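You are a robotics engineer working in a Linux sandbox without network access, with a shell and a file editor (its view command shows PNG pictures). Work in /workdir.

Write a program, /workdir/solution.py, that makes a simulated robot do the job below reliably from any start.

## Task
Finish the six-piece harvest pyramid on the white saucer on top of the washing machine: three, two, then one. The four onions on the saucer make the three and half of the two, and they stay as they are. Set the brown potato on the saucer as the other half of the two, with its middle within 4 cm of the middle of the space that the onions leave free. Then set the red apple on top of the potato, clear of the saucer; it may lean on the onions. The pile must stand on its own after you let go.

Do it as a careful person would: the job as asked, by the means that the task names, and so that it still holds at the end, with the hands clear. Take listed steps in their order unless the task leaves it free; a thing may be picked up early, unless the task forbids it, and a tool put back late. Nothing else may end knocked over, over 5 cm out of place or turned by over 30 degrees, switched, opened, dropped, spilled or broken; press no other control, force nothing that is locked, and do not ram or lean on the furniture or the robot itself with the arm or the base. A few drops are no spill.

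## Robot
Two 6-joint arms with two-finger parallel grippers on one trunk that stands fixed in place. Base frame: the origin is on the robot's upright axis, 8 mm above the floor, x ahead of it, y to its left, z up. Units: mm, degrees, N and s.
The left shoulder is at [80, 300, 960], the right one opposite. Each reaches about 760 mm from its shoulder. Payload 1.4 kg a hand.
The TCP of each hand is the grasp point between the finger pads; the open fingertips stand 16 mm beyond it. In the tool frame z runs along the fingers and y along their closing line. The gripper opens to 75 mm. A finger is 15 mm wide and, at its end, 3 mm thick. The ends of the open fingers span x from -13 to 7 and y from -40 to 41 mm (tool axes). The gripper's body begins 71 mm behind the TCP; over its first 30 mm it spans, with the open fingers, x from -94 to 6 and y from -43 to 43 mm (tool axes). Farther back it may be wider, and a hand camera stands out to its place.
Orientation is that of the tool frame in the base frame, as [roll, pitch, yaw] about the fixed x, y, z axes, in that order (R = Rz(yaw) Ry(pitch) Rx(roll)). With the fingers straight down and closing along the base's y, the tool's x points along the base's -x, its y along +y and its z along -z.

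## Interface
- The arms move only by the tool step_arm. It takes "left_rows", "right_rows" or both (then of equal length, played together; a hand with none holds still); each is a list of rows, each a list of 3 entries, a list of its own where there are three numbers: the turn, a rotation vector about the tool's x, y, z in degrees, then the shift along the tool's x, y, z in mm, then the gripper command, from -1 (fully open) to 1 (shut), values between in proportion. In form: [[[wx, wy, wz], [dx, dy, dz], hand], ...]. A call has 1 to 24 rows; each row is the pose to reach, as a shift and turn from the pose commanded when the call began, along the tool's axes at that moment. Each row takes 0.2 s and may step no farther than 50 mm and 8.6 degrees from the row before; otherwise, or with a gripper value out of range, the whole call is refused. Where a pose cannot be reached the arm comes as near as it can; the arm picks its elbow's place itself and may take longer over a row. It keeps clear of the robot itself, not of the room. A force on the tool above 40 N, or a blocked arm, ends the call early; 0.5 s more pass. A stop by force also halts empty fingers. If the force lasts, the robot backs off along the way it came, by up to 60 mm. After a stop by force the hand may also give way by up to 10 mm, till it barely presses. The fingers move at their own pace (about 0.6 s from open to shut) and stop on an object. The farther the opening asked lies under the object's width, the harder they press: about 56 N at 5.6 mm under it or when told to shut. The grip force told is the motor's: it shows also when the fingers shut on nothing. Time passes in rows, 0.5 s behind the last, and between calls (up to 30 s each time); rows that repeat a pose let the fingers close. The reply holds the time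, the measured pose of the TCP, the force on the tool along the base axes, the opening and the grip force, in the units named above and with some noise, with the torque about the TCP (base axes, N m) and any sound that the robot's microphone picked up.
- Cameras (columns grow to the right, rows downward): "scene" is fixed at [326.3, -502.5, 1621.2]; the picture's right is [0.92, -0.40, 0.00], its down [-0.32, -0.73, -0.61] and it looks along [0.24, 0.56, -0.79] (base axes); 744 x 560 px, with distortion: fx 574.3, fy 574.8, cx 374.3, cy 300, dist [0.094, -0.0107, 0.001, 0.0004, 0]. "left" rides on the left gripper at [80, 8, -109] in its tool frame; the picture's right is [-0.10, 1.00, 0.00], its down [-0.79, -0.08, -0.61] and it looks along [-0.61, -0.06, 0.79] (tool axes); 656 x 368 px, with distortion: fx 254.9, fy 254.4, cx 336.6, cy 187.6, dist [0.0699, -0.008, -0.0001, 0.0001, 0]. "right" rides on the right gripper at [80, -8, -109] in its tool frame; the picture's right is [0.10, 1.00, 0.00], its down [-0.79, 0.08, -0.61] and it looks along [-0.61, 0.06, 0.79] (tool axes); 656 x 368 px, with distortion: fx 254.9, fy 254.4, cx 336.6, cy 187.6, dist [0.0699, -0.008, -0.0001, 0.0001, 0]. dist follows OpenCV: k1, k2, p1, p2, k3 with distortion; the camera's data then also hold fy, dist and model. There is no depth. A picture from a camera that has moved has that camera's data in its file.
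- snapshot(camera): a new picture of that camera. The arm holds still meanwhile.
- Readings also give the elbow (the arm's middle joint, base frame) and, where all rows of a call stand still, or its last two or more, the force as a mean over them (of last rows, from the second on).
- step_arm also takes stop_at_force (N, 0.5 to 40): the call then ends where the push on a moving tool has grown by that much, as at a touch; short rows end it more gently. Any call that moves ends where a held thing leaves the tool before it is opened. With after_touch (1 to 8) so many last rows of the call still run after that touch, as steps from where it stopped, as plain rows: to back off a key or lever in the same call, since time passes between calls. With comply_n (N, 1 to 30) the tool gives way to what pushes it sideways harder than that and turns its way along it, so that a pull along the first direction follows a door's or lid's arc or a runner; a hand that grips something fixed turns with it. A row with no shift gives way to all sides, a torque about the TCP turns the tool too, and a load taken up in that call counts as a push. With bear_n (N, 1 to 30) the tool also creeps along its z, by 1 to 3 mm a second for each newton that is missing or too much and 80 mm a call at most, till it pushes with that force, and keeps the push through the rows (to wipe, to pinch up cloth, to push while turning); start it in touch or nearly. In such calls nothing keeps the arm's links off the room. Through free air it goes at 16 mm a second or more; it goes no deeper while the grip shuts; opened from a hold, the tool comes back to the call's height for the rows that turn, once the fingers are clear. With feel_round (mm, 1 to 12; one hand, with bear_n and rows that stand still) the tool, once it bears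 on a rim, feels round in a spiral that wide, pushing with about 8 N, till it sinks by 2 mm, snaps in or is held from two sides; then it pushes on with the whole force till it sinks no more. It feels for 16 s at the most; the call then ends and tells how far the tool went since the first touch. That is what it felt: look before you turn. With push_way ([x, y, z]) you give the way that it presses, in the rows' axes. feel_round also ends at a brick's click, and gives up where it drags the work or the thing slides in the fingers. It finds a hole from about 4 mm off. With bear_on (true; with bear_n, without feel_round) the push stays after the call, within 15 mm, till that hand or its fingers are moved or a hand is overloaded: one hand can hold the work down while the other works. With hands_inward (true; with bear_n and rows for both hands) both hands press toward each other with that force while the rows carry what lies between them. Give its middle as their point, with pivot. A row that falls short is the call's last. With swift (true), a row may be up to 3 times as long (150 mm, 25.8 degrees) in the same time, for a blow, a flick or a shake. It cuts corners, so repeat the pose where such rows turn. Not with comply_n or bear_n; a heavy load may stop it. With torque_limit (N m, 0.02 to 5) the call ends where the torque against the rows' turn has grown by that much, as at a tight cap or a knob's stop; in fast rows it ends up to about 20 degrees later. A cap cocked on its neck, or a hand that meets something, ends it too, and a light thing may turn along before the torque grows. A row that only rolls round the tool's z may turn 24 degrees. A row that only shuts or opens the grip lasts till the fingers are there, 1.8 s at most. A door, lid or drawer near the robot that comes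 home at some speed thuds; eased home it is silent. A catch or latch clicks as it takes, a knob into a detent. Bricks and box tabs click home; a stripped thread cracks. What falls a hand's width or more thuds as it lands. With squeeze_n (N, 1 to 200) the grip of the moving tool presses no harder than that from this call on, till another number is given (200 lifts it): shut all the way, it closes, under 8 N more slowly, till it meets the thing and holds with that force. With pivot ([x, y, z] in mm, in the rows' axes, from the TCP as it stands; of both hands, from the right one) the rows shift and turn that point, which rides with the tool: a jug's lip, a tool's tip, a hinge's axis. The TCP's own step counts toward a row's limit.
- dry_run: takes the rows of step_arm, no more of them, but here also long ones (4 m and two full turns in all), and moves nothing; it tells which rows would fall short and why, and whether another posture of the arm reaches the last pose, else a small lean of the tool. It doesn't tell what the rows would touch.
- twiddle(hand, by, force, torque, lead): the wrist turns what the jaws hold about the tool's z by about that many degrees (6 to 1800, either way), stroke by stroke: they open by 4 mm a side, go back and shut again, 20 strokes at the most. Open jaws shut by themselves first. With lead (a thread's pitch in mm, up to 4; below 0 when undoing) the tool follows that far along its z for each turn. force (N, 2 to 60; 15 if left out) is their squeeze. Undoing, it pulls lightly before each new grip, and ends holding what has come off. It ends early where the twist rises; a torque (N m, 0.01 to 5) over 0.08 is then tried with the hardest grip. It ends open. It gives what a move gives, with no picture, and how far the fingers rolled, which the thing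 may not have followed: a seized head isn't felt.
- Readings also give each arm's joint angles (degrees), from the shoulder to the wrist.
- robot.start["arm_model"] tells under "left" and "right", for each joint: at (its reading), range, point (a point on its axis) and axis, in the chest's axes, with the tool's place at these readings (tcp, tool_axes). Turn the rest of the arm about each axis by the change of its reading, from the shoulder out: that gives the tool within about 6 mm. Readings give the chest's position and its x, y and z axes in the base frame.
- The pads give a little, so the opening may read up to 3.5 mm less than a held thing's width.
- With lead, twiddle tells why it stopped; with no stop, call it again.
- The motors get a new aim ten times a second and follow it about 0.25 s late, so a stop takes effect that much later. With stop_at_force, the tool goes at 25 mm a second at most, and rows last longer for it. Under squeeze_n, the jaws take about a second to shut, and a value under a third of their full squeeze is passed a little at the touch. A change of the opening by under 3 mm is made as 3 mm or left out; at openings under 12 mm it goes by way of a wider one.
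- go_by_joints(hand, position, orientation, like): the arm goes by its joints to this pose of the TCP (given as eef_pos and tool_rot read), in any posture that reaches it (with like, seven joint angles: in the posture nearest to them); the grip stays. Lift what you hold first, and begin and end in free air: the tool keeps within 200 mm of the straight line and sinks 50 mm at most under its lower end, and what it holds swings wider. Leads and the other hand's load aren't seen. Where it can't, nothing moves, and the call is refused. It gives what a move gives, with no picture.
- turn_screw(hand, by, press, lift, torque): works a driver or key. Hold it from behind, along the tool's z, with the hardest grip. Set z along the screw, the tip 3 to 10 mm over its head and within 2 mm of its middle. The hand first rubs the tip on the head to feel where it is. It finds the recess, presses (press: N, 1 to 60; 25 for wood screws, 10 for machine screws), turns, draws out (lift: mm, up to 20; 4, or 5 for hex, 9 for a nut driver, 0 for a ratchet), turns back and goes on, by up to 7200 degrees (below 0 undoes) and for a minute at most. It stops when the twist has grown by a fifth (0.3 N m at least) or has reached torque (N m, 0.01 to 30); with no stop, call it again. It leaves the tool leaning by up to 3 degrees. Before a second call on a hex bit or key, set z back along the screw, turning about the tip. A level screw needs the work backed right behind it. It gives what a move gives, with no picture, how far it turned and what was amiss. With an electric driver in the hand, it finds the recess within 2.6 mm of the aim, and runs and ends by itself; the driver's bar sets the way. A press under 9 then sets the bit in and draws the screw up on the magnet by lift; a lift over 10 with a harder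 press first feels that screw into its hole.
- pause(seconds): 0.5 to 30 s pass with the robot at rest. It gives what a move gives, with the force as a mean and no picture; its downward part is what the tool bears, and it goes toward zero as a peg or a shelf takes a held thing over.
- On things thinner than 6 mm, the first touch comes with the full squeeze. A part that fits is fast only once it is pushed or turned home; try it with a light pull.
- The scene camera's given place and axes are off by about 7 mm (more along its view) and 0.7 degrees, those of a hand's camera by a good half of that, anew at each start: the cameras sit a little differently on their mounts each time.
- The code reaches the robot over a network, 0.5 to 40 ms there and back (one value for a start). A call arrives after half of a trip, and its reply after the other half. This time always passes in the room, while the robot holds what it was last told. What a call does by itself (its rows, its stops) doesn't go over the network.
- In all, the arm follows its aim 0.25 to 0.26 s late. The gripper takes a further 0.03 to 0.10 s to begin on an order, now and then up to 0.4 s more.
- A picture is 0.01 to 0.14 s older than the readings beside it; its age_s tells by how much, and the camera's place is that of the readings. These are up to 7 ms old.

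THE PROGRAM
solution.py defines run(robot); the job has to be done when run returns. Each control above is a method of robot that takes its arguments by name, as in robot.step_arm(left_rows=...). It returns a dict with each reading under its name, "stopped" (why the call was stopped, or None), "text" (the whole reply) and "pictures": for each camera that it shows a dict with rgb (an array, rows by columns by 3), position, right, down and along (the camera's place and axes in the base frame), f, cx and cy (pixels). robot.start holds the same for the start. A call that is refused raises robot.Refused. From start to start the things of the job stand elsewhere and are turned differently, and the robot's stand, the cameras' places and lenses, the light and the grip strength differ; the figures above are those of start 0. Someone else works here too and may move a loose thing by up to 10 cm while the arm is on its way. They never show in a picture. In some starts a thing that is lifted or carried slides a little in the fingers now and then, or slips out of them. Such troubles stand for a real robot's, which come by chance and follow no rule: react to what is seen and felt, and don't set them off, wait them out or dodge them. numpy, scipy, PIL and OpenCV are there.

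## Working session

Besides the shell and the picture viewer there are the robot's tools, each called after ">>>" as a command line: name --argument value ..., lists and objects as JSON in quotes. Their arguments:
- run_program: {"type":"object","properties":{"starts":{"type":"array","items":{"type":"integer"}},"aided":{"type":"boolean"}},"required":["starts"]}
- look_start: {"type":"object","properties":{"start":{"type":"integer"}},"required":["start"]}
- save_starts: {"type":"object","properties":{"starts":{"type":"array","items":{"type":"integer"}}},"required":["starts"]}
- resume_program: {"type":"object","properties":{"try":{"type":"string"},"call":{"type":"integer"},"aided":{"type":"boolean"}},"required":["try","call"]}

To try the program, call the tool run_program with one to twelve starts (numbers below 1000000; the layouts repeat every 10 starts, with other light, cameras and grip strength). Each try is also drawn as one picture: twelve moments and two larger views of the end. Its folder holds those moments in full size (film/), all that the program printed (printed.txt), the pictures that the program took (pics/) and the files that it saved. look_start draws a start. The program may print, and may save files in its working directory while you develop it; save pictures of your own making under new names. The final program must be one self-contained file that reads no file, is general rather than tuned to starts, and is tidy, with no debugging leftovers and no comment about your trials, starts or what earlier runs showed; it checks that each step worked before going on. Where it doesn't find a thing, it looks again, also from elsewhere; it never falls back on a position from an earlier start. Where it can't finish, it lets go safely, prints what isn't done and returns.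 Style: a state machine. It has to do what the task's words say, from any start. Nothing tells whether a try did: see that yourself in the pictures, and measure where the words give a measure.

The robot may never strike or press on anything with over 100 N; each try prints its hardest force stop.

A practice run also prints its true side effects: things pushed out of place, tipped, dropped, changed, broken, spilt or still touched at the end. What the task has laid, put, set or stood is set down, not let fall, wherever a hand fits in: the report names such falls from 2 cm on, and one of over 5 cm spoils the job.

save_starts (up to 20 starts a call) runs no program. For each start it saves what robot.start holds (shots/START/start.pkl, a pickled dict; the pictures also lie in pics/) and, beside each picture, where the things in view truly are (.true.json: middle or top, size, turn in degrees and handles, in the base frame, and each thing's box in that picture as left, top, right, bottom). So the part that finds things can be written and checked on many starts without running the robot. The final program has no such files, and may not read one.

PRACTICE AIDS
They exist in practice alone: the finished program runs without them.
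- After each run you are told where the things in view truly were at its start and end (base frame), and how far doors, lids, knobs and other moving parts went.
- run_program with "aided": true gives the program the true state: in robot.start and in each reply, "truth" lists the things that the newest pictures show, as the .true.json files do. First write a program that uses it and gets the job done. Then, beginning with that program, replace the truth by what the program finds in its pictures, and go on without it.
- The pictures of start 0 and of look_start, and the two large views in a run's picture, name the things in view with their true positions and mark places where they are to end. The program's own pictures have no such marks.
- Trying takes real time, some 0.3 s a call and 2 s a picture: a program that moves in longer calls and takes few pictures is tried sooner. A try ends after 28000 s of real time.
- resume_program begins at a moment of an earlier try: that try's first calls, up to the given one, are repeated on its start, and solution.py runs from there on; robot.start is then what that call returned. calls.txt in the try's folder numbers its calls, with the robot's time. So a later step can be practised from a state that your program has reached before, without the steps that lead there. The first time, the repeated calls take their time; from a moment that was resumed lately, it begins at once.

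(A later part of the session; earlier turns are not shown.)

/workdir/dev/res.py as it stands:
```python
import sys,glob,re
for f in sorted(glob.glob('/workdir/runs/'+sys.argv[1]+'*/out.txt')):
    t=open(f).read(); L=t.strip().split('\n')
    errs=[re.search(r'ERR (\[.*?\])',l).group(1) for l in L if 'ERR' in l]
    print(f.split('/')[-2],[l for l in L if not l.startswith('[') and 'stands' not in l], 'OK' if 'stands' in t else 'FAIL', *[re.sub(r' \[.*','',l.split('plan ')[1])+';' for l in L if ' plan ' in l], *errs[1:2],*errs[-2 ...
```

>>> run_program --starts '[81,85,86,89,92,93,94,97]' --aided true

```text
start 81: the program ran to its end; ended at 158 s after 125 calls; force stops 0; side effects: none; picture: runs/021_start81/film.png
truly, at the start (base frame, mm): potato middle [586.0, 294.0, 865.0], turned -26.0 degrees; pot saucer middle [729.0, 70.0, 856.0], turned 5.0 degrees; apple middle [667.0, -155.0, 873.0], turned -34.0 degrees; detergent drawer middle [492.0, 236.0, 759.0], slid to 0.0 (shut 0.0, open 140.0); washing machine start button middle [468.0, -213.0, 749.0], slid to -0.0 (shut 0.0, open 3.0); washing machine programme dial middle [435.0, 41.0, 770.0], turned to -0.0 degrees (shut 0.0, open 240.0); onion middle [742.0, 133.0, 897.0], turned 5.0 degrees; onion middle [698.0, 34.0, 897.0], turned 5.0 degrees; onion middle [751.0, 72.0, 897.0], turned 5.0 degrees
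truly, at the end (base frame, mm): potato middle [680.0, 103.0, 894.0], turned -28.0 degrees; pot saucer middle [729.0, 70.0, 856.0], turned 5.0 degrees; apple middle [679.0, 102.0, 948.0], turned -30.0 degrees; washing machine power button middle [468.0, -213.0, 795.0], slid to -0.0 (shut 0.0, open 3.0); detergent drawer middle [492.0, 236.0, 759.0], slid to 0.0 (shut 0.0, open 140.0); washing machine start button middle [468.0, -213.0, 749.0], slid to -0.0 (shut 0.0, open 3.0); washing machine programme dial middle [435.0, 41.0, 770.0], turned to -0.0 degrees (shut 0.0, open 240.0)
truly, parts that move: detergent drawer slides from 0 (shut) to 140 (open) mm: 0 at the start, 0 to 0 on the way, 0 at the end; washing machine start button slides from 0 (shut) to 3 (open) mm: -0 at the start, -0 to -0 on the way, -0 at the end; washing machine programme dial turns from 0 (shut) to 240 (open) degrees: -0 at the start, -0 to -0 on the way, -0 at the end; washing machine power button slides from 0 (shut) to 3 (open) mm: -0 at the start, -0 to -0 on the way, -0 at the end

start 85: the program ran to its end; ended at 153 s after 127 calls; force stops 0; side effects: none; picture: runs/021_start85/film.png
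truly, at the start (base frame, mm): potato middle [651.0, 202.0, 868.0], turned 179.0 degrees; pot saucer middle [655.0, -25.0, 859.0], turned 2.0 degrees; apple middle [631.0, -276.0, 876.0], turned 29.0 degrees; washing machine power button middle [421.0, -291.0, 798.0], slid to -0.0 (shut 0.0, open 3.0); washing machine start button middle [421.0, -291.0, 752.0], slid to -0.0 (shut 0.0, open 3.0); detergent drawer middle [471.0, 155.0, 762.0], slid to 0.0 (shut 0.0, open 140.0); washing machine programme dial middle [402.0, -37.0, 773.0], turned to -0.0 degrees (shut 0.0, open 240.0); onion middle [622.0, -60.0, 900.0], turned 2.0 degrees; onion middle [674.0, -85.0, 900.0], turned 2.0 degrees; onion middle [671.0, 36.0, 900.0], turned 2.0 degrees; onion middle [677.0, -24.0, 900.0], turned 2.0 degrees; walnut middle [780.0, 143.0, 860.0], turned 2.0 degrees
truly, at the end (base frame, mm): potato middle [597.0, 15.0, 897.0], turned 147.0 degrees; pot saucer middle [655.0, -25.0, 859.0], turned 1.0 degrees; apple middle [597.0, 15.0, 951.0], turned 178.0 degrees; washing machine power button middle [421.0, -291.0, 798.0], slid to -0.0 (shut 0.0, open 3.0); washing machine start button middle [421.0, -291.0, 752.0], slid to -0.0 (shut 0.0, open 3.0); detergent drawer middle [471.0, 155.0, 762.0], slid to 0.0 (shut 0.0, open 140.0); washing machine programme dial middle [402.0, -37.0, 773.0], turned to -0.0 degrees (shut 0.0, open 240.0); onion middle [622.0, -60.0, 900.0], turned 1.0 degrees; onion middle [674.0, -85.0, 900.0], turned 1.0 degrees
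truly, parts that move: washing machine power button slides from 0 (shut) to 3 (open) mm: -0 at the start, -0 to -0 on the way, -0 at the end; washing machine start button slides from 0 (shut) to 3 (open) mm: -0 at the start, -0 to -0 on the way, -0 at the end; detergent drawer slides from 0 (shut) to 140 (open) mm: 0 at the start, 0 to 0 on the way, 0 at the end; washing machine programme dial turns from 0 (shut) to 240 (open) degrees: -0 at the start, -0 to -0 on the way, -0 at the end

start 86: the program ran to its end; ended at 95 s after 87 calls; force stops 0; side effects: none; picture: runs/021_start86/film.png
truly, at the start (base frame, mm): potato middle [585.0, 197.0, 864.0], turned 12.0 degrees; pot saucer middle [522.0, -33.0, 855.0], turned -5.0 degrees; apple middle [417.0, -284.0, 872.0], turned 127.0 degrees; washing machine power button middle [358.0, -279.0, 794.0], slid to -0.0 (shut 0.0, open 3.0); washing machine start button middle [358.0, -279.0, 748.0], slid to -0.0 (shut 0.0, open 3.0); detergent drawer middle [461.0, 158.0, 758.0], slid to 0.0 (shut 0.0, open 140.0); onion middle [484.0, -64.0, 896.0], turned -5.0 degrees; onion middle [534.0, -96.0, 896.0], turned -5.0 degrees; washing machine programme dial middle [370.0, -24.0, 769.0], turned to -0.0 degrees (shut 0.0, open 240.0); onion middle [545.0, 26.0, 896.0], turned -5.0 degrees; walnut middle [666.0, 119.0, 856.0], turned -5.0 degrees; onion middle [543.0, -35.0, 896.0], turned -5.0 degrees
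truly, at the end (base frame, mm): potato middle [474.0, 11.0, 892.0], turned -20.0 degrees; pot saucer middle [522.0, -33.0, 855.0], turned -5.0 degrees; apple middle [470.0, 9.0, 946.0], turned 158.0 degrees; washing machine power button middle [358.0, -279.0, 794.0], slid to -0.0 (shut 0.0, open 3.0); onion middle [485.0, -64.0, 896.0], turned -6.0 degrees; onion middle [534.0, -96.0, 896.0], turned -6.0 degrees; washing machine start button middle [358.0, -279.0, 748.0], slid to -0.0 (shut 0.0, open 3.0); onion middle [544.0, -35.0, 896.0], turned -5.0 degrees; onion middle [545.0, 26.0, 896.0], turned -5.0 degrees; detergent drawer middle [461.0, 158.0, 758.0], slid to 0.0 (shut 0.0, open 140.0); walnut middle [666.0, 119.0, 856.0], turned -5.0 degrees
truly, parts that move: washing machine power button slides from 0 (shut) to 3 (open) mm: -0 at the start, -0 to -0 on the way, -0 at the end; washing machine start button slides from 0 (shut) to 3 (open) mm: -0 at the start, -0 to -0 on the way, -0 at the end; detergent drawer slides from 0 (shut) to 140 (open) mm: 0 at the start, 0 to 0 on the way, 0 at the end; washing machine programme dial turns from 0 (shut) to 240 (open) degrees: -0 at the start, -0 to -0 on the way, -0 at the end

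start 89: the program ran to its end; ended at 180 s after 168 calls; force stops 0; side effects: none; picture: runs/021_start89/film.png
truly, at the start (base frame, mm): potato middle [453.0, 215.0, 865.0], turned -114.0 degrees; pot saucer middle [550.0, 43.0, 856.0], turned 1.0 degrees; apple middle [495.0, -128.0, 873.0], turned 157.0 degrees; washing machine power button middle [376.0, -307.0, 795.0], slid to -0.0 (shut 0.0, open 3.0); washing machine start button middle [376.0, -307.0, 749.0], slid to -0.0 (shut 0.0, open 3.0); detergent drawer middle [428.0, 139.0, 760.0], slid to 0.0 (shut 0.0, open 140.0); onion middle [567.0, 104.0, 897.0], turned 1.0 degrees; washing machine programme dial middle [359.0, -52.0, 770.0], turned to -0.0 degrees (shut 0.0, open 240.0); walnut middle [676.0, 211.0, 858.0], turned 1.0 degrees; onion middle [572.0, 44.0, 897.0], turned 1.0 degrees; onion middle [517.0, 8.0, 897.0], turned 1.0 degrees; onion middle [570.0, -17.0, 897.0], turned 1.0 degrees
truly, at the end (base frame, mm): potato middle [503.0, 70.0, 893.0], turned 176.0 degrees; pot saucer middle [550.0, 43.0, 856.0], turned 2.0 degrees; apple middle [507.0, 69.0, 947.0], turned 174.0 degrees; washing machine power button middle [376.0, -307.0, 795.0], slid to -0.0 (shut 0.0, open 3.0); onion middle [567.0, 104.0, 897.0], turned 2.0 degrees; washing machine start button middle [376.0, -307.0, 749.0], slid to -0.0 (shut 0.0, open 3.0); detergent drawer middle [428.0, 139.0, 760.0], slid to 0.0 (shut 0.0, open 140.0); onion middle [572.0, 44.0, 897.0], turned 2.0 degrees; onion middle [528.0, -1.0, 897.0], turned 1.0 degrees; onion middle [579.0, -23.0, 897.0], turned 1.0 degrees; walnut middle [676.0, 211.0, 858.0], turned 1.0 degrees
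truly, parts that move: washing machine power button slides from 0 (shut) to 3 (open) mm: -0 at the start, -0 to -0 on the way, -0 at the end; washing machine start button slides from 0 (shut) to 3 (open) mm: -0 at the start, -0 to -0 on the way, -0 at the end; detergent drawer slides from 0 (shut) to 140 (open) mm: 0 at the start, 0 to 0 on the way, 0 at the end; washing machine programme dial turns from 0 (shut) to 240 (open) degrees: -0 at the start, -0 to -0 on the way, -0 at the end

start 92: the program ran to its end; ended at 220 s after 181 calls; force stops 0; side effects: none; picture: runs/021_start92/film.png
truly, at the start (base frame, mm): potato middle [654.0, 238.0, 882.0], turned -75.0 degrees; pot saucer middle [615.0, -2.0, 873.0], turned 6.0 degrees; apple middle [694.0, -234.0, 890.0], turned 1.0 degrees; detergent drawer middle [306.0, 150.0, 776.0], slid to 0.0 (shut 0.0, open 140.0); onion middle [584.0, -40.0, 914.0], turned 6.0 degrees; onion middle [626.0, 60.0, 914.0], turned 6.0 degrees; onion middle [639.0, -61.0, 914.0], turned 6.0 degrees; walnut middle [726.0, 176.0, 874.0], turned 6.0 degrees; onion middle [636.0, 0.0, 914.0], turned 6.0 degrees
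truly, at the end (base frame, mm): potato middle [563.0, 33.0, 910.0], turned -40.0 degrees; pot saucer middle [615.0, -2.0, 873.0], turned 6.0 degrees; apple middle [565.0, 33.0, 964.0], turned 28.0 degrees; detergent drawer middle [306.0, 150.0, 776.0], slid to 0.0 (shut 0.0, open 140.0); onion middle [584.0, -40.0, 914.0], turned 6.0 degrees; onion middle [639.0, -61.0, 914.0], turned 6.0 degrees; onion middle [626.0, 60.0, 914.0], turned 6.0 degrees; onion middle [636.0, 0.0, 914.0], turned 6.0 degrees
truly, parts that move: detergent drawer slides from 0 (shut) to 140 (open) mm: 0 at the start, 0 to 0 on the way, 0 at the end; washing machine programme dial turns from 0 (shut) to 240 (open) degrees: -0 at the start, -0 to -0 on the way, -0 at the end; washer water tap turns from 0 (shut) to 90 (open) degrees: 90 at the start, 90 to 90 on the way, 90 at the end

start 93: the program ran to its end; ended at 345 s after 409 calls; force stops 0; side effects: none; picture: runs/021_start93/film.png
truly, at the start (base frame, mm): potato middle [513.0, 184.0, 880.0], turned -48.0 degrees; pot saucer middle [527.0, 32.0, 871.0], turned 3.0 degrees; apple middle [542.0, -165.0, 888.0], turned 4.0 degrees; washing machine power button middle [401.0, -236.0, 810.0], slid to -0.0 (shut 0.0, open 3.0); washing machine start button middle [401.0, -236.0, 764.0], slid to -0.0 (shut 0.0, open 3.0); detergent drawer middle [438.0, 212.0, 774.0], slid to 0.0 (shut 0.0, open 140.0); onion middle [542.0, 94.0, 912.0], turned 3.0 degrees; walnut middle [648.0, 204.0, 872.0], turned 3.0 degrees; washing machine programme dial middle [375.0, 18.0, 785.0], turned to -0.0 degrees (shut 0.0, open 240.0); onion middle [549.0, 33.0, 912.0], turned 3.0 degrees; onion middle [549.0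, -28.0, 912.0], turned 3.0 degrees; onion middle [495.0, -4.0, 912.0], turned 3.0 degrees
truly, at the end (base frame, mm): potato middle [482.0, 71.0, 909.0], turned -32.0 degrees; pot saucer middle [528.0, 32.0, 871.0], turned 3.0 degrees; apple middle [467.0, -180.0, 887.0], turned -122.0 degrees; washing machine power button middle [401.0, -236.0, 810.0], slid to -0.0 (shut 0.0, open 3.0); onion middle [543.0, 94.0, 912.0], turned 3.0 degrees; washing machine start button middle [401.0, -236.0, 764.0], slid to -0.0 (shut 0.0, open 3.0); detergent drawer middle [438.0, 212.0, 774.0], slid to 0.0 (shut 0.0, open 140.0); onion middle [495.0, -4.0, 912.0], turned 3.0 degrees; onion middle [549.0, -28.0, 912.0], turned 3.0 degrees; onion middle [550.0, 33.0, 912.0], turned 3.0 degrees; walnut middle [648.0, 204.0, 872.0], turned 3.0 degrees; washing machine programme dial middle [375.0, 18.0, 785.0], turned to -0.0 degrees (shut 0.0, open 240.0)
truly, parts that move: washing machine power button slides from 0 (shut) to 3 (open) mm: -0 at the start, -0 to -0 on the way, -0 at the end; washing machine start button slides from 0 (shut) to 3 (open) mm: -0 at the start, -0 to -0 on the way, -0 at the end; detergent drawer slides from 0 (shut) to 140 (open) mm: 0 at the start, 0 to 0 on the way, 0 at the end; washing machine programme dial turns from 0 (shut) to 240 (open) degrees: -0 at the start, -0 to -0 on the way, -0 at the end

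start 94: the program ran to its end; ended at 174 s after 145 calls; force stops 0; side effects: none; picture: runs/021_start94/film.png
truly, at the start (base frame, mm): potato middle [631.0, 272.0, 866.0], turned 45.0 degrees; pot saucer middle [660.0, 74.0, 857.0], turned 6.0 degrees; apple middle [751.0, -129.0, 874.0], turned 103.0 degrees; detergent drawer middle [471.0, 240.0, 761.0], slid to 0.0 (shut 0.0, open 140.0); washing machine start button middle [457.0, -209.0, 750.0], slid to -0.0 (shut 0.0, open 3.0); washing machine programme dial middle [418.0, 44.0, 771.0], turned to -0.0 degrees (shut 0.0, open 240.0); onion middle [672.0, 137.0, 898.0], turned 6.0 degrees; onion middle [630.0, 37.0, 898.0], turned 6.0 degrees; onion middle [682.0, 77.0, 898.0], turned 6.0 degrees; walnut middle [772.0, 252.0, 859.0], turned 6.0 degrees; onion middle [685.0, 16.0, 898.0], turned 6.0 degrees
truly, at the end (base frame, mm): potato middle [603.0, 110.0, 895.0], turned -1.0 degrees; pot saucer middle [660.0, 74.0, 857.0], turned 6.0 degrees; apple middle [600.0, 105.0, 950.0], turned 127.0 degrees; washing machine power button middle [457.0, -209.0, 796.0], slid to -0.0 (shut 0.0, open 3.0); detergent drawer middle [471.0, 240.0, 761.0], slid to 0.0 (shut 0.0, open 140.0); washing machine start button middle [457.0, -209.0, 750.0], slid to -0.0 (shut 0.0, open 3.0); washing machine programme dial middle [418.0, 44.0, 771.0], turned to -0.0 degrees (shut 0.0, open 240.0); onion middle [674.0, 138.0, 898.0], turned 4.0 degrees; onion middle [630.0, 37.0, 898.0], turned 6.0 degrees; onion middle [682.0, 77.0, 898.0], turned 6.0 degrees
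truly, parts that move: detergent drawer slides from 0 (shut) to 140 (open) mm: 0 at the start, 0 to 0 on the way, 0 at the end; washing machine start button slides from 0 (shut) to 3 (open) mm: -0 at the start, -0 to -0 on the way, -0 at the end; washing machine programme dial turns from 0 (shut) to 240 (open) degrees: -0 at the start, -0 to -0 on the way, -0 at the end; washing machine power button slides from 0 (shut) to 3 (open) mm: -0 at the start, -0 to -0 on the way, -0 at the end

start 97: the program ran to its end; ended at 152 s after 129 calls; force stops 0; side effects: none; picture: runs/021_start97/film.png
truly, at the start (base frame, mm): potato middle [641.0, 107.0, 880.0], turned -118.0 degrees; pot saucer middle [546.0, -164.0, 871.0], turned -6.0 degrees; apple middle [642.0, -326.0, 888.0], turned 163.0 degrees; washing machine power button middle [348.0, -305.0, 810.0], slid to -0.0 (shut 0.0, open 3.0); washing machine start button middle [348.0, -305.0, 764.0], slid to -0.0 (shut 0.0, open 3.0); onion middle [508.0, -195.0, 912.0], turned -6.0 degrees; onion middle [557.0, -227.0, 912.0], turned -6.0 degrees; detergent drawer middle [455.0, 131.0, 775.0], slid to 0.0 (shut 0.0, open 140.0); onion middle [568.0, -167.0, 912.0], turned -6.0 degrees; onion middle [570.0, -106.0, 912.0], turned -6.0 degrees; washing machine programme dial middle [363.0, -50.0, 785.0], turned to -0.0 degrees (shut 0.0, open 240.0); walnut middle [692.0, -13.0, 873.0], turned -6.0 degrees
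truly, at the end (base frame, mm): potato middle [489.0, -121.0, 909.0], turned 154.0 degrees; pot saucer middle [546.0, -164.0, 871.0], turned -6.0 degrees; apple middle [490.0, -127.0, 964.0], turned -140.0 degrees; onion middle [508.0, -195.0, 912.0], turned -6.0 degrees; washing machine power button middle [348.0, -305.0, 810.0], slid to -0.0 (shut 0.0, open 3.0); onion middle [557.0, -227.0, 912.0], turned -6.0 degrees; onion middle [568.0, -167.0, 912.0], turned -6.0 degrees; washing machine start button middle [348.0, -305.0, 764.0], slid to -0.0 (shut 0.0, open 3.0); onion middle [570.0, -106.0, 912.0], turned -6.0 degrees; detergent drawer middle [455.0, 131.0, 775.0], slid to 0.0 (shut 0.0, open 140.0); washing machine programme dial middle [363.0, -50.0, 785.0], turned to -0.0 degrees (shut 0.0, open 240.0)
truly, parts that move: washing machine power button slides from 0 (shut) to 3 (open) mm: -0 at the start, -0 to -0 on the way, -0 at the end; washing machine start button slides from 0 (shut) to 3 (open) mm: -0 at the start, -0 to -0 on the way, -0 at the end; detergent drawer slides from 0 (shut) to 140 (open) mm: 0 at the start, 0 to 0 on the way, 0 at the end; washing machine programme dial turns from 0 (shut) to 240 (open) degrees: -0 at the start, -0 to -0 on the way, -0 at the end
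```

```bash
cd /workdir && python3 dev/res.py 021 | cut -c1-900
```

```text
021_start81 ['MODE slip', 'FAULT slip 3', 'Setback: a move ended early (emulated slip)', 'FAULT slip 6', 'Setback: a move ended early (emulated slip)'] OK left potato tilt 55 az -10 -> -18; left potato tilt 55 az -23 -> -18; right apple tilt 51 az 14 -> 31; left apple tilt 60 az -37 -> -18; [-0.4 -0.5 -0.7] [ 3.8 -0.1 -4. ]
021_start85 ['MODE slip', 'FAULT slip 4', 'Setback: a move ended early (emulated slip)', 'FAULT slip 6', 'Setback: a move ended early (emulated slip)'] OK left potato tilt 46 az -2 -> -28; left potato tilt 46 az 7 -> -29; right apple tilt 55 az 2 -> 30; right apple tilt 55 az 7 -> 30; [ 8.6 -6.3 -2.1] [ 2.1  0.9 -2.1]
021_start86 ['MODE pile', 'FAULT pile [ -5.8 -38.4   0. ]', 'FAULT pile [-13.7 -27.9   0. ]'] OK left potato tilt 40 az -2 -> -35; right apple tilt 40 az 4 -> 38; [ 3.8 -4.2 -0.9] [ 6.7  4.9 -1.6]
021_start89 ['MODE pile', 'FAULT pile [ -9.8 -67.3   0. ]', 'Setback: the potato came down beside its place', 'Setback: the pile is not where it was', 'FAULT pile [-39.3   2.    0. ]'] OK left potato tilt 40 az 50 -> -27; left potato tilt 40 az 52 -> -20; right apple tilt 46 az 21 -> 38; [ 21.9  42.4 -21.6] [-0.8  2.4 -3.6]
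021_start92 ['MODE pile', 'FAULT pile [-75.9 -13.1   0. ]', 'Setback: the pile is not where it was', 'Setback: the potato seems to have moved', 'Setback: the potato seems to have moved', 'FAULT pile [-13.7 -48.1   0. ]', 'Setback: the pile is not where it was'] OK left potato tilt 55 az -54 -> -19; left potato tilt 55 az -28 -> -20; left potato tilt 55 az -36 -> -20; left potato tilt 55 az -36 -> -20; right apple tilt 51 az 8 -> 35; right apple tilt 55 az 7 -> 35; [ 44.5 -12.9   8.1] [ 1.6  2.  -2.3]
021_start93 ['MODE slip', 'FAULT slip 5', 'Setback: a move ended early (emulated slip)', 'FAULT slip 4', 'Setback: a move ended early (emulated slip)', 'Setback: the apple came down beside its place', 'Setback: the apple came down beside its place', 'Setback: the apple came down beside its place', 'Setback: the apple came down beside its place', 'Setback: the apple came down beside its place', 'Setback: the apple came down beside its place', 'Setback: the apple came down beside its place', 'Setback: the apple came down beside its place', 'Setback: the apple came down beside its place', 'Setback: the apple came down beside its place', 'Setback: the apple came down beside its place', 'Setback: the apple came down beside its place', 'Not done: the apple is not on the potato. Last trouble: the apple came down beside its place.'] FAIL left potato tilt 40 az -40 -> -23; left potato tilt 40 az 
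021_start94 ['MODE slip', 'FAULT slip 4', 'Setback: a move ended early (emulated slip)', 'FAULT slip 4', 'Setback: a move ended early (emulated slip)'] OK left potato tilt 46 az 43 -> -20; left potato tilt 40 az 25 -> -20; right apple tilt 60 az 14 -> 29; left apple tilt 46 az -37 -> -21; [ 4.9 -5.4 -2.2] [ 7.1  7.1 -2.1]
021_start97 ['MODE slip', 'FAULT slip 5', 'Setback: a move ended early (emulated slip)', 'FAULT slip 2', 'Setback: a move ended early (emulated slip)'] OK left potato tilt 55 az 29 -> -36; left potato tilt 55 az 25 -> -36; right apple tilt 46 az -5 -> 19; right apple tilt 32 az -18 -> 19; [13.  -3.6 -1.3] [ 0.8  4.9 -3.7]
```

```bash
cd /workdir && wc -l src/*.py && cat src/1_geometry.py src/2_vision.py
```

```text
  108 src/1_geometry.py
  256 src/2_vision.py
  207 src/3_arm.py
  124 src/4_plan.py
  312 src/5_job.py
 1007 total
"""Finish the harvest pyramid: the potato beside the onions, then the apple on the potato.

The job is a state machine (class Job). Things are simple round models, fitted to their
outlines in the pictures. All cameras are tied to one map by the things they see, so that their own
errors and those of the arms drop out. Units are mm, degrees and N.
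"""
from collections import Counter, namedtuple

import cv2
import numpy as np
from scipy.ndimage import map_coordinates
from scipy.optimize import least_squares
from scipy.spatial.transform import Rotation

# ---------------------------------------------------------------------------- geometry

UP = np.array([0.0, 0.0, 1.0])


def length(vectors):
    return np.linalg.norm(vectors, axis=-1)


def unit(vectors):
    return vectors / length(vectors)[..., None]


def rotation(vector):
    return cv2.Rodrigues(np.radians(vector))[0]


def rotation_vector(matrix):
    return np.degrees(Rotation.from_matrix(matrix).as_rotvec())


def heading(azimuth):
    return rotation(azimuth * UP)[:, 0]


def azimuth_of(vector):
    return np.degrees(np.arctan2(vector[1], vector[0]))


def line_angle(first, second):
    """The turn from the second to the first of two undirected lines."""
    return (first - second + 90) % 180 - 90


def tool_axes(azimuth, tilt):
    """Fingers raised by tilt from straight down toward azimuth, their closing line level."""
    return rotation(azimuth * UP) @ rotation([0.0, -tilt, 0.0]) @ np.diag([-1.0, 1.0, -1.0])


def lattice(half, step):
    """Shifts that fill a box of these half sizes."""
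    ticks = [np.arange(-(h // step), h // step + 1) * step for h in half]
    return np.array(np.meshgrid(*ticks), float).reshape(3, -1).T


# ---------------------------------------------------------------------------- the things

# half: half the length, width and height; profile: the girth at the heights of LEVELS;
# red: how much a red skin speaks for the kind.
Kind = namedtuple("Kind", "name half profile red")
LEVELS = np.array([-1.0, -0.85, -0.6, -0.3, 0.0, 0.3, 0.6, 0.85, 1.0])
OVAL = (0.15, 0.55, 0.81, 0.96, 1.0, 0.96, 0.81, 0.55, 0.15)
HEART = (0.24, 0.5, 0.71, 0.86, 0.96, 1.0, 0.94, 0.76, 0.48)
BULB = (0.41, 0.72, 0.92, 1.0, 0.92, 0.68, 0.38, 0.15, 0.02)
POTATO = Kind("potato", (36.0, 26.0, 23.0), OVAL, -1.0)
APPLE = Kind("apple", (33.5, 33.5, 31.0), HEART, 0.5)
ONION = Kind("onion", (29.0, 29.0, 26.0), BULB, 0.0)
NUT = Kind("nut", (17.0, 17.0, 15.5), OVAL, 0.0)

WASHER_HEIGHT = 850.0  # the standard size, as a first guess for the cameras to correct
SAUCER_RADIUS = 92.0
SAUCER_HEIGHT = 28.0
# From the saucer's middle: the row of three, the fourth onion, and the potato's place, which
# lies a little outward in the free space to leave room for the fingers.
ONION_PATTERN = np.array([[17.5, 61, 0], [22, 0, 0], [17.5, -61, 0], [-33.5, -34.5, 0]])
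POTATO_PLACE = np.array([-52.0, 38.0, 0.0])


class Thing(namedtuple("Thing", "kind at yaw")):
    def extent(self, directions):
        """How far the thing reaches from its middle along each direction."""
        local = directions @ rotation(self.yaw * UP) * self.kind.half
        return np.max(length(local[:, :2])[:, None] * self.kind.profile
                      + local[:, 2:] * LEVELS, axis=1)

    def shifted(self, shift):
        return self._replace(at=self.at + shift)


def stands_on(upper, lower):
    offset = upper.at - lower.at
    return length(offset[:2]) < 30 and offset[2] > 38


def middle_of(group):
    return np.mean([thing.at for thing in group], axis=0)


def moved(group, shift, turn=(0.0, 0.0, 0.0)):
    """The group, shifted and turned about its middle. Each thing stays upright."""
    middle, spin = middle_of(group), rotation(turn)
    return [Thing(t.kind, middle + shift + spin @ (t.at - middle), t.yaw + turn[2]) for t in group]


# ---------------------------------------------------------------------------- pictures

RANGE_DOUBT = 0.04  # the share by which a distance, judged from one picture, may be off
Fit = namedtuple("Fit", "shift turn covariance share")


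def pixels(image, places):
    return map_coordinates(image, [places[..., 1], places[..., 0]], order=1, cval=0.0)


class View:
    """One picture. The produce is told from the grey washer by its warm colour."""

    def __init__(self, picture, wobble):
        self.eye = np.array(picture["position"], float)
        self.axes = np.array([picture["right"], picture["down"], picture["along"]], float).T
        self.focal = np.array([picture["f"], picture.get("fy", picture["f"])])
        self.centre = np.array([picture["cx"], picture["cy"]])
        self.distortion = np.array(picture.get("dist", np.zeros(5)), float)
        self.wobble = wobble  # how far the axes may be off

        rgb = cv2.GaussianBlur(np.asarray(picture["rgb"], np.float32), (0, 0), 0.8)
        rgb = np.maximum(rgb - np.float32(0.6 * np.percentile(rgb[::4, ::4], 0.3)), 5)
        tints = (rgb / rgb.mean(2, keepdims=True))[::4, ::4].reshape(-1, 3)
        white = np.median(tints, axis=0)
        for _ in range(3):
            nearest = np.argsort(length(tints - white))[:len(tints) // 3]
            white = np.median(tints[nearest], axis=0)
        red, green, blue = np.moveaxis(rgb / white, 2, 0)
        grey = (red + green + blue) / 3
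        self.brightness = np.log(grey + 10)
        self.warmth = (red - blue) / grey
        self.blush = (red - 2 * green + blue) / grey
        self.produce = np.clip((self.warmth - 0.12) / 0.17, 0, 1)
        self.redness = np.clip((self.blush - 0.25 * self.warmth) / 0.2, 0, 1) * self.produce
        self.open_range = np.full(grey.shape, np.inf, np.float32)  # how far each pixel can see

    def project(self, points):
        local = (points - self.eye) @ self.axes
        plane = np.clip(local[..., :2] / np.maximum(local[..., 2:], 1), -1.8, 1.8)
        r2 = (plane ** 2).sum(-1, keepdims=True)
        bend = 1 + r2 * (self.distortion[0] + r2 * self.distortion[1])
        return plane * bend * self.focal + self.centre

    def slack(self, place, landmark):
        """The covariance that the best of fits leaves between the place and the landmark."""
        sight = RANGE_DOUBT * (place - self.eye)
        across = 0.5 + np.radians(self.wobble) * length(place - landmark)
        return across ** 2 * np.eye(3) + np.outer(sight, sight)

    def hide(self, corners):
        """Disregard what lies behind the convex body with these corners."""
        cover = np.full_like(self.open_range, np.inf)
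        hull = cv2.convexHull(np.int32(self.project(corners).round()))
        cv2.fillConvexPoly(cover, hull, length(corners - self.eye).mean() + 30)
        self.open_range = np.minimum(self.open_range, cover)

    def outline(self, thing, count=48, scale=1.0):
        """Pixels round the thing; its middle may be an array of many places."""
        angles = np.linspace(0, 2 * np.pi, count, endpoint=False)[:, None]

        def spokes(sight):
            side = unit(np.cross(sight, UP) + 1e-9)
            return side * np.cos(angles) + np.cross(side, unit(sight)) * np.sin(angles)

        sights = (thing.at - self.eye)[..., None, :]
        sight = sights.reshape(-1, 3).mean(0)
        extents = thing.extent(spokes(sight) - sight * np.mean(thing.kind.half) / (sight @ sight))
        radii = np.min(extents / np.maximum(np.cos(angles - angles.T), 1e-3), axis=1)
        return self.project(self.eye + sights + scale * radii[:, None] * spokes(sights))

    def clear_of(self, others, distance=1e3):
        """The pixels that show what is at this distance, and none of the others."""
        mask = np.float32(self.open_range > distance)
        for thing in others:
            cv2.fillPoly(mask, [np.int32(self.outline(thing, scale=1.08).round())], 0)
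        return mask

    def scores(self, group, shifts, others=()):
        """For each shift, how well the group fits there: warm inside, and plain around."""
        clear = self.clear_of(others, length(middle_of(group) + shifts.mean(0) - self.eye))
        plain = (1 - 2 * self.produce) * clear + 0.4 * (1 - clear)
        total = np.zeros(len(shifts))
        for thing in group:
            skin = (2 * self.produce - 1 + thing.kind.red * self.redness) * clear
            for image, scale in ((skin, 0.45), (skin, 0.88), (plain, 1.17)):
                total += pixels(image, self.outline(thing.shifted(shifts), 12, scale)).mean(1)
        return total / (3 * len(group))

    def contrasts(self, thing, shifts, others):
        """For each shift, how much the picture changes across the thing's outline."""
        clear = self.clear_of(others, length(thing.at - self.eye))
        inner, outer = (self.outline(thing.shifted(shifts), 24, scale) for scale in (0.88, 1.12))
        cooling = np.maximum(pixels(self.warmth, inner) - pixels(self.warmth, outer), 0)
        shading = np.abs(pixels(self.brightness, inner) - pixels(self.brightness, outer))
        shown = pixels(clear, inner) * pixels(clear, outer)
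        return (shown * np.sqrt(cooling + 0.4 * shading)).sum(1) / (shown.sum(1) + 3)

    def warm_at(self, group, shifts):
        """For each shift, how many of the group's middles fall on produce."""
        return sum(pixels(self.produce, self.project(thing.at + shifts)) for thing in group)

    def clutter(self, points):
        """The strongest contrast at these points, which is low on a bare surface."""
        smooth = cv2.GaussianBlur(self.brightness, (0, 0), 1.5)
        calm = (1 - np.hypot(*np.gradient(smooth))) * self.clear_of([])
        return 1 - np.percentile(pixels(calm, self.project(points)), 1)

    def edges(self, thing, others, reach):
        """Where the thing ends near its outline: spoke numbers, pixels and normals."""
        line = self.outline(thing)
        spokes = line - line.mean(0)
        normals = unit((np.roll(line, -1, 0) - np.roll(line, 1, 0))[:, ::-1] * [1, -1] + 1e-9)
        normals *= np.sign((spokes * normals).sum())
        span, width = max(2, round(reach * length(spokes).mean())), 5
        steps = np.arange(-2 * span - width, 2 * span + width + 1) / 2
        offsets = steps[width:-width] + 0.25
        places = line[:, None] + normals[:, None] * steps[:, None]

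        def drops(image):
            sums = np.cumsum(pixels(image, places), axis=1) / width
            return 2 * sums[:, width:-width] - sums[:, :-2 * width] - sums[:, 2 * width:]

        cooling = drops(self.warmth)
        strength = length(np.dstack([np.maximum(cooling, -0.3 * cooling), 0.7 * drops(self.blush),
                                     0.4 * drops(self.brightness)]))
        peaks = (strength > np.roll(strength, 1, 1)) & (strength > np.roll(strength, -1, 1))
        peaks[:, [0, -1]] = False
        merit = (peaks & (strength > 0.08)) * strength / (strength + 0.15)
        merit *= np.exp(-0.7 * (offsets / span) ** 2)
        found = line + normals * offsets[merit.argmax(1), None]
        distance = length(thing.at - self.eye)
        in_front = [other for other in others if length(other.at - self.eye) < distance + 20]
        clear = self.clear_of(in_front, distance)
        good = merit.any(1) & (pixels(clear, line) * pixels(clear, found + 3 * normals) > 0.99)
        return np.flatnonzero(good), found[good], normals[good]

    def fit(self, group, others, doubt, turn_doubt=10.0):
        """Find the group within about twice the doubt of its place. None if it isn't there."""
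        doubt = np.ones(3) * doubt
        shifts = lattice(2 * doubt, max(3.0, doubt.max() / 3))
        scores = self.scores(group, shifts, others)
        best = np.argmax(scores - 0.01 * length(shifts / doubt) ** 2)
        if scores[best] < 0.25:
            return None
        # The unknowns: shift, turn, and how much blur and odd shape swell the outline.
        pixel = length(middle_of(group) - self.eye) / self.focal[0]
        spread = np.r_[doubt, self.wobble, self.wobble, turn_doubt, 0.5 + 0.5 * pixel]
        unknowns = np.r_[shifts[best], np.zeros(4)]

        def errors(x, edges):
            return np.concatenate([
                pixel * ((found - self.outline(thing)[spokes]) * normals).sum(1) - x[6]
                for thing, (spokes, found, normals) in zip(moved(group, x[:3], x[3:6]), edges)])

        def weighted(x, edges):
            off = errors(x, edges) / 2
            return np.r_[0.5 * off / (1 + off ** 2) ** 0.35, x / spread]

        for reach in np.minimum((0.35, 0.25, 0.18), doubt.max() / 12):
            trial = moved(group, unknowns[:3], unknowns[3:6])
            edges = [self.edges(thing, [*others, *trial[:i], *trial[i + 1:]], reach)
                     for i, thing in enumerate(trial)]
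            if len(errors(unknowns, edges)) < 10:
                return None
            result = least_squares(weighted, unknowns, args=(edges,), ftol=1e-4)
            unknowns = result.x
        share = np.sum(np.abs(errors(unknowns, edges)) < 3) / (48 * len(group))
        covariance = np.linalg.inv(result.jac.T @ result.jac)[:3, :3]
        return Fit(unknowns[:3], unknowns[3:6], covariance, share)


def anchor(view, group, others, doubt, least_share=0.15):
    """Move the camera so that it sees the group where the map has it. Gives the shift."""
    fit = view.fit(group, others, doubt, turn_doubt=view.wobble)
    if fit is None or fit.share < least_share:
        return None
    middle, spin = middle_of(group), rotation(-fit.turn)
    view.eye, view.axes = middle + spin @ (view.eye - fit.shift - middle), spin @ view.axes
    return -fit.shift


def locate(thing, views, others, doubt, landmark, covariance=None):
    """The thing at the place on which the views agree; they are anchored at the landmark.

    The covariance tells how well its place was known before, if better than by the doubt.
    """
    prior = np.diag(np.ones(3) / np.square(doubt))
    weight = prior if covariance is None else np.linalg.inv(covariance)
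    pull, turns = np.zeros(3), []
    for view in views:
        fit = view.fit([thing], others, doubt)
        if fit is None or fit.share < 0.25:
            continue
        sureness = np.linalg.inv(fit.covariance)
        damping = np.linalg.inv(np.eye(3) + (sureness - prior) @ view.slack(thing.at, landmark))
        weight = weight + damping @ (sureness - prior)
        pull += damping @ sureness @ fit.shift
        turns.append(fit.turn)
    if not turns:
        return None
    return moved([thing], np.linalg.solve(weight, pull), np.mean(turns, axis=0))[0]


def best_match(groups, shifts, views, others, least):
    """Try each group at each shift. Gives the best one, if its scores add up to the least."""
    best = None
    for group in groups:
        warm = np.max([view.warm_at(group, shifts) for view in views], axis=0)
        likely = shifts[warm > len(group) - 0.5]
        if len(likely):
            scores = sum(view.scores(group, likely, others) for view in views)
            if scores.max() > least:
                least, best = scores.max(), moved(group, likely[scores.argmax()])
    return best


def best_turned(thing, views, others):
    """The thing, turned as the views show it, each at a place of its own choice."""
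    shifts = lattice((14, 14, 4), 2)
    return max((thing._replace(yaw=yaw) for yaw in range(0, 180, 15)),
               key=lambda trial: sum(view.contrasts(trial, shifts, others).max() for view in views))


class Saucer:
    """The saucer and the washer's top, as they follow from the four onions."""

    def __init__(self, onions):
        self.onions = onions
        along = unit(onions[0].at - onions[2].at)
        across = np.cross(along, UP)
        across *= np.sign(across @ (onions[1].at - onions[3].at))
        axes = np.array([across, along, UP]).T
        self.middle = middle_of(onions) - axes @ ONION_PATTERN.mean(0) - ONION.half[2] * UP
        self.free_space = self.middle + axes @ (ONION_PATTERN[3] * [1, -1, 1])
        self.potato_place = self.middle + axes @ POTATO_PLACE + POTATO.half[2] * UP
        self.top = self.middle[2] - SAUCER_HEIGHT

    def fills_space(self, thing):
        return length((thing.at - self.free_space)[:2]) < 32

    def beyond_rim(self, points):
        return length((points - self.middle)[..., :2]) - SAUCER_RADIUS

    def distance(self, points):
        return np.hypot(np.maximum(self.beyond_rim(points), 0),
                        np.maximum(points[..., 2] - self.middle[2], 0))

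    def resting_places(self, kind):
        """Where the middle of such a thing may be: on the top, the saucer or the pile."""
        places = self.middle + lattice((400, 450, 0), 6) + kind.half[2] * UP
        inside = self.beyond_rim(places) < 0
        on_pile = places[inside & (kind is APPLE)] + 2 * POTATO.half[2] * UP
        return np.r_[places[~inside] - SAUCER_HEIGHT * UP, places[inside], on_pile]
```

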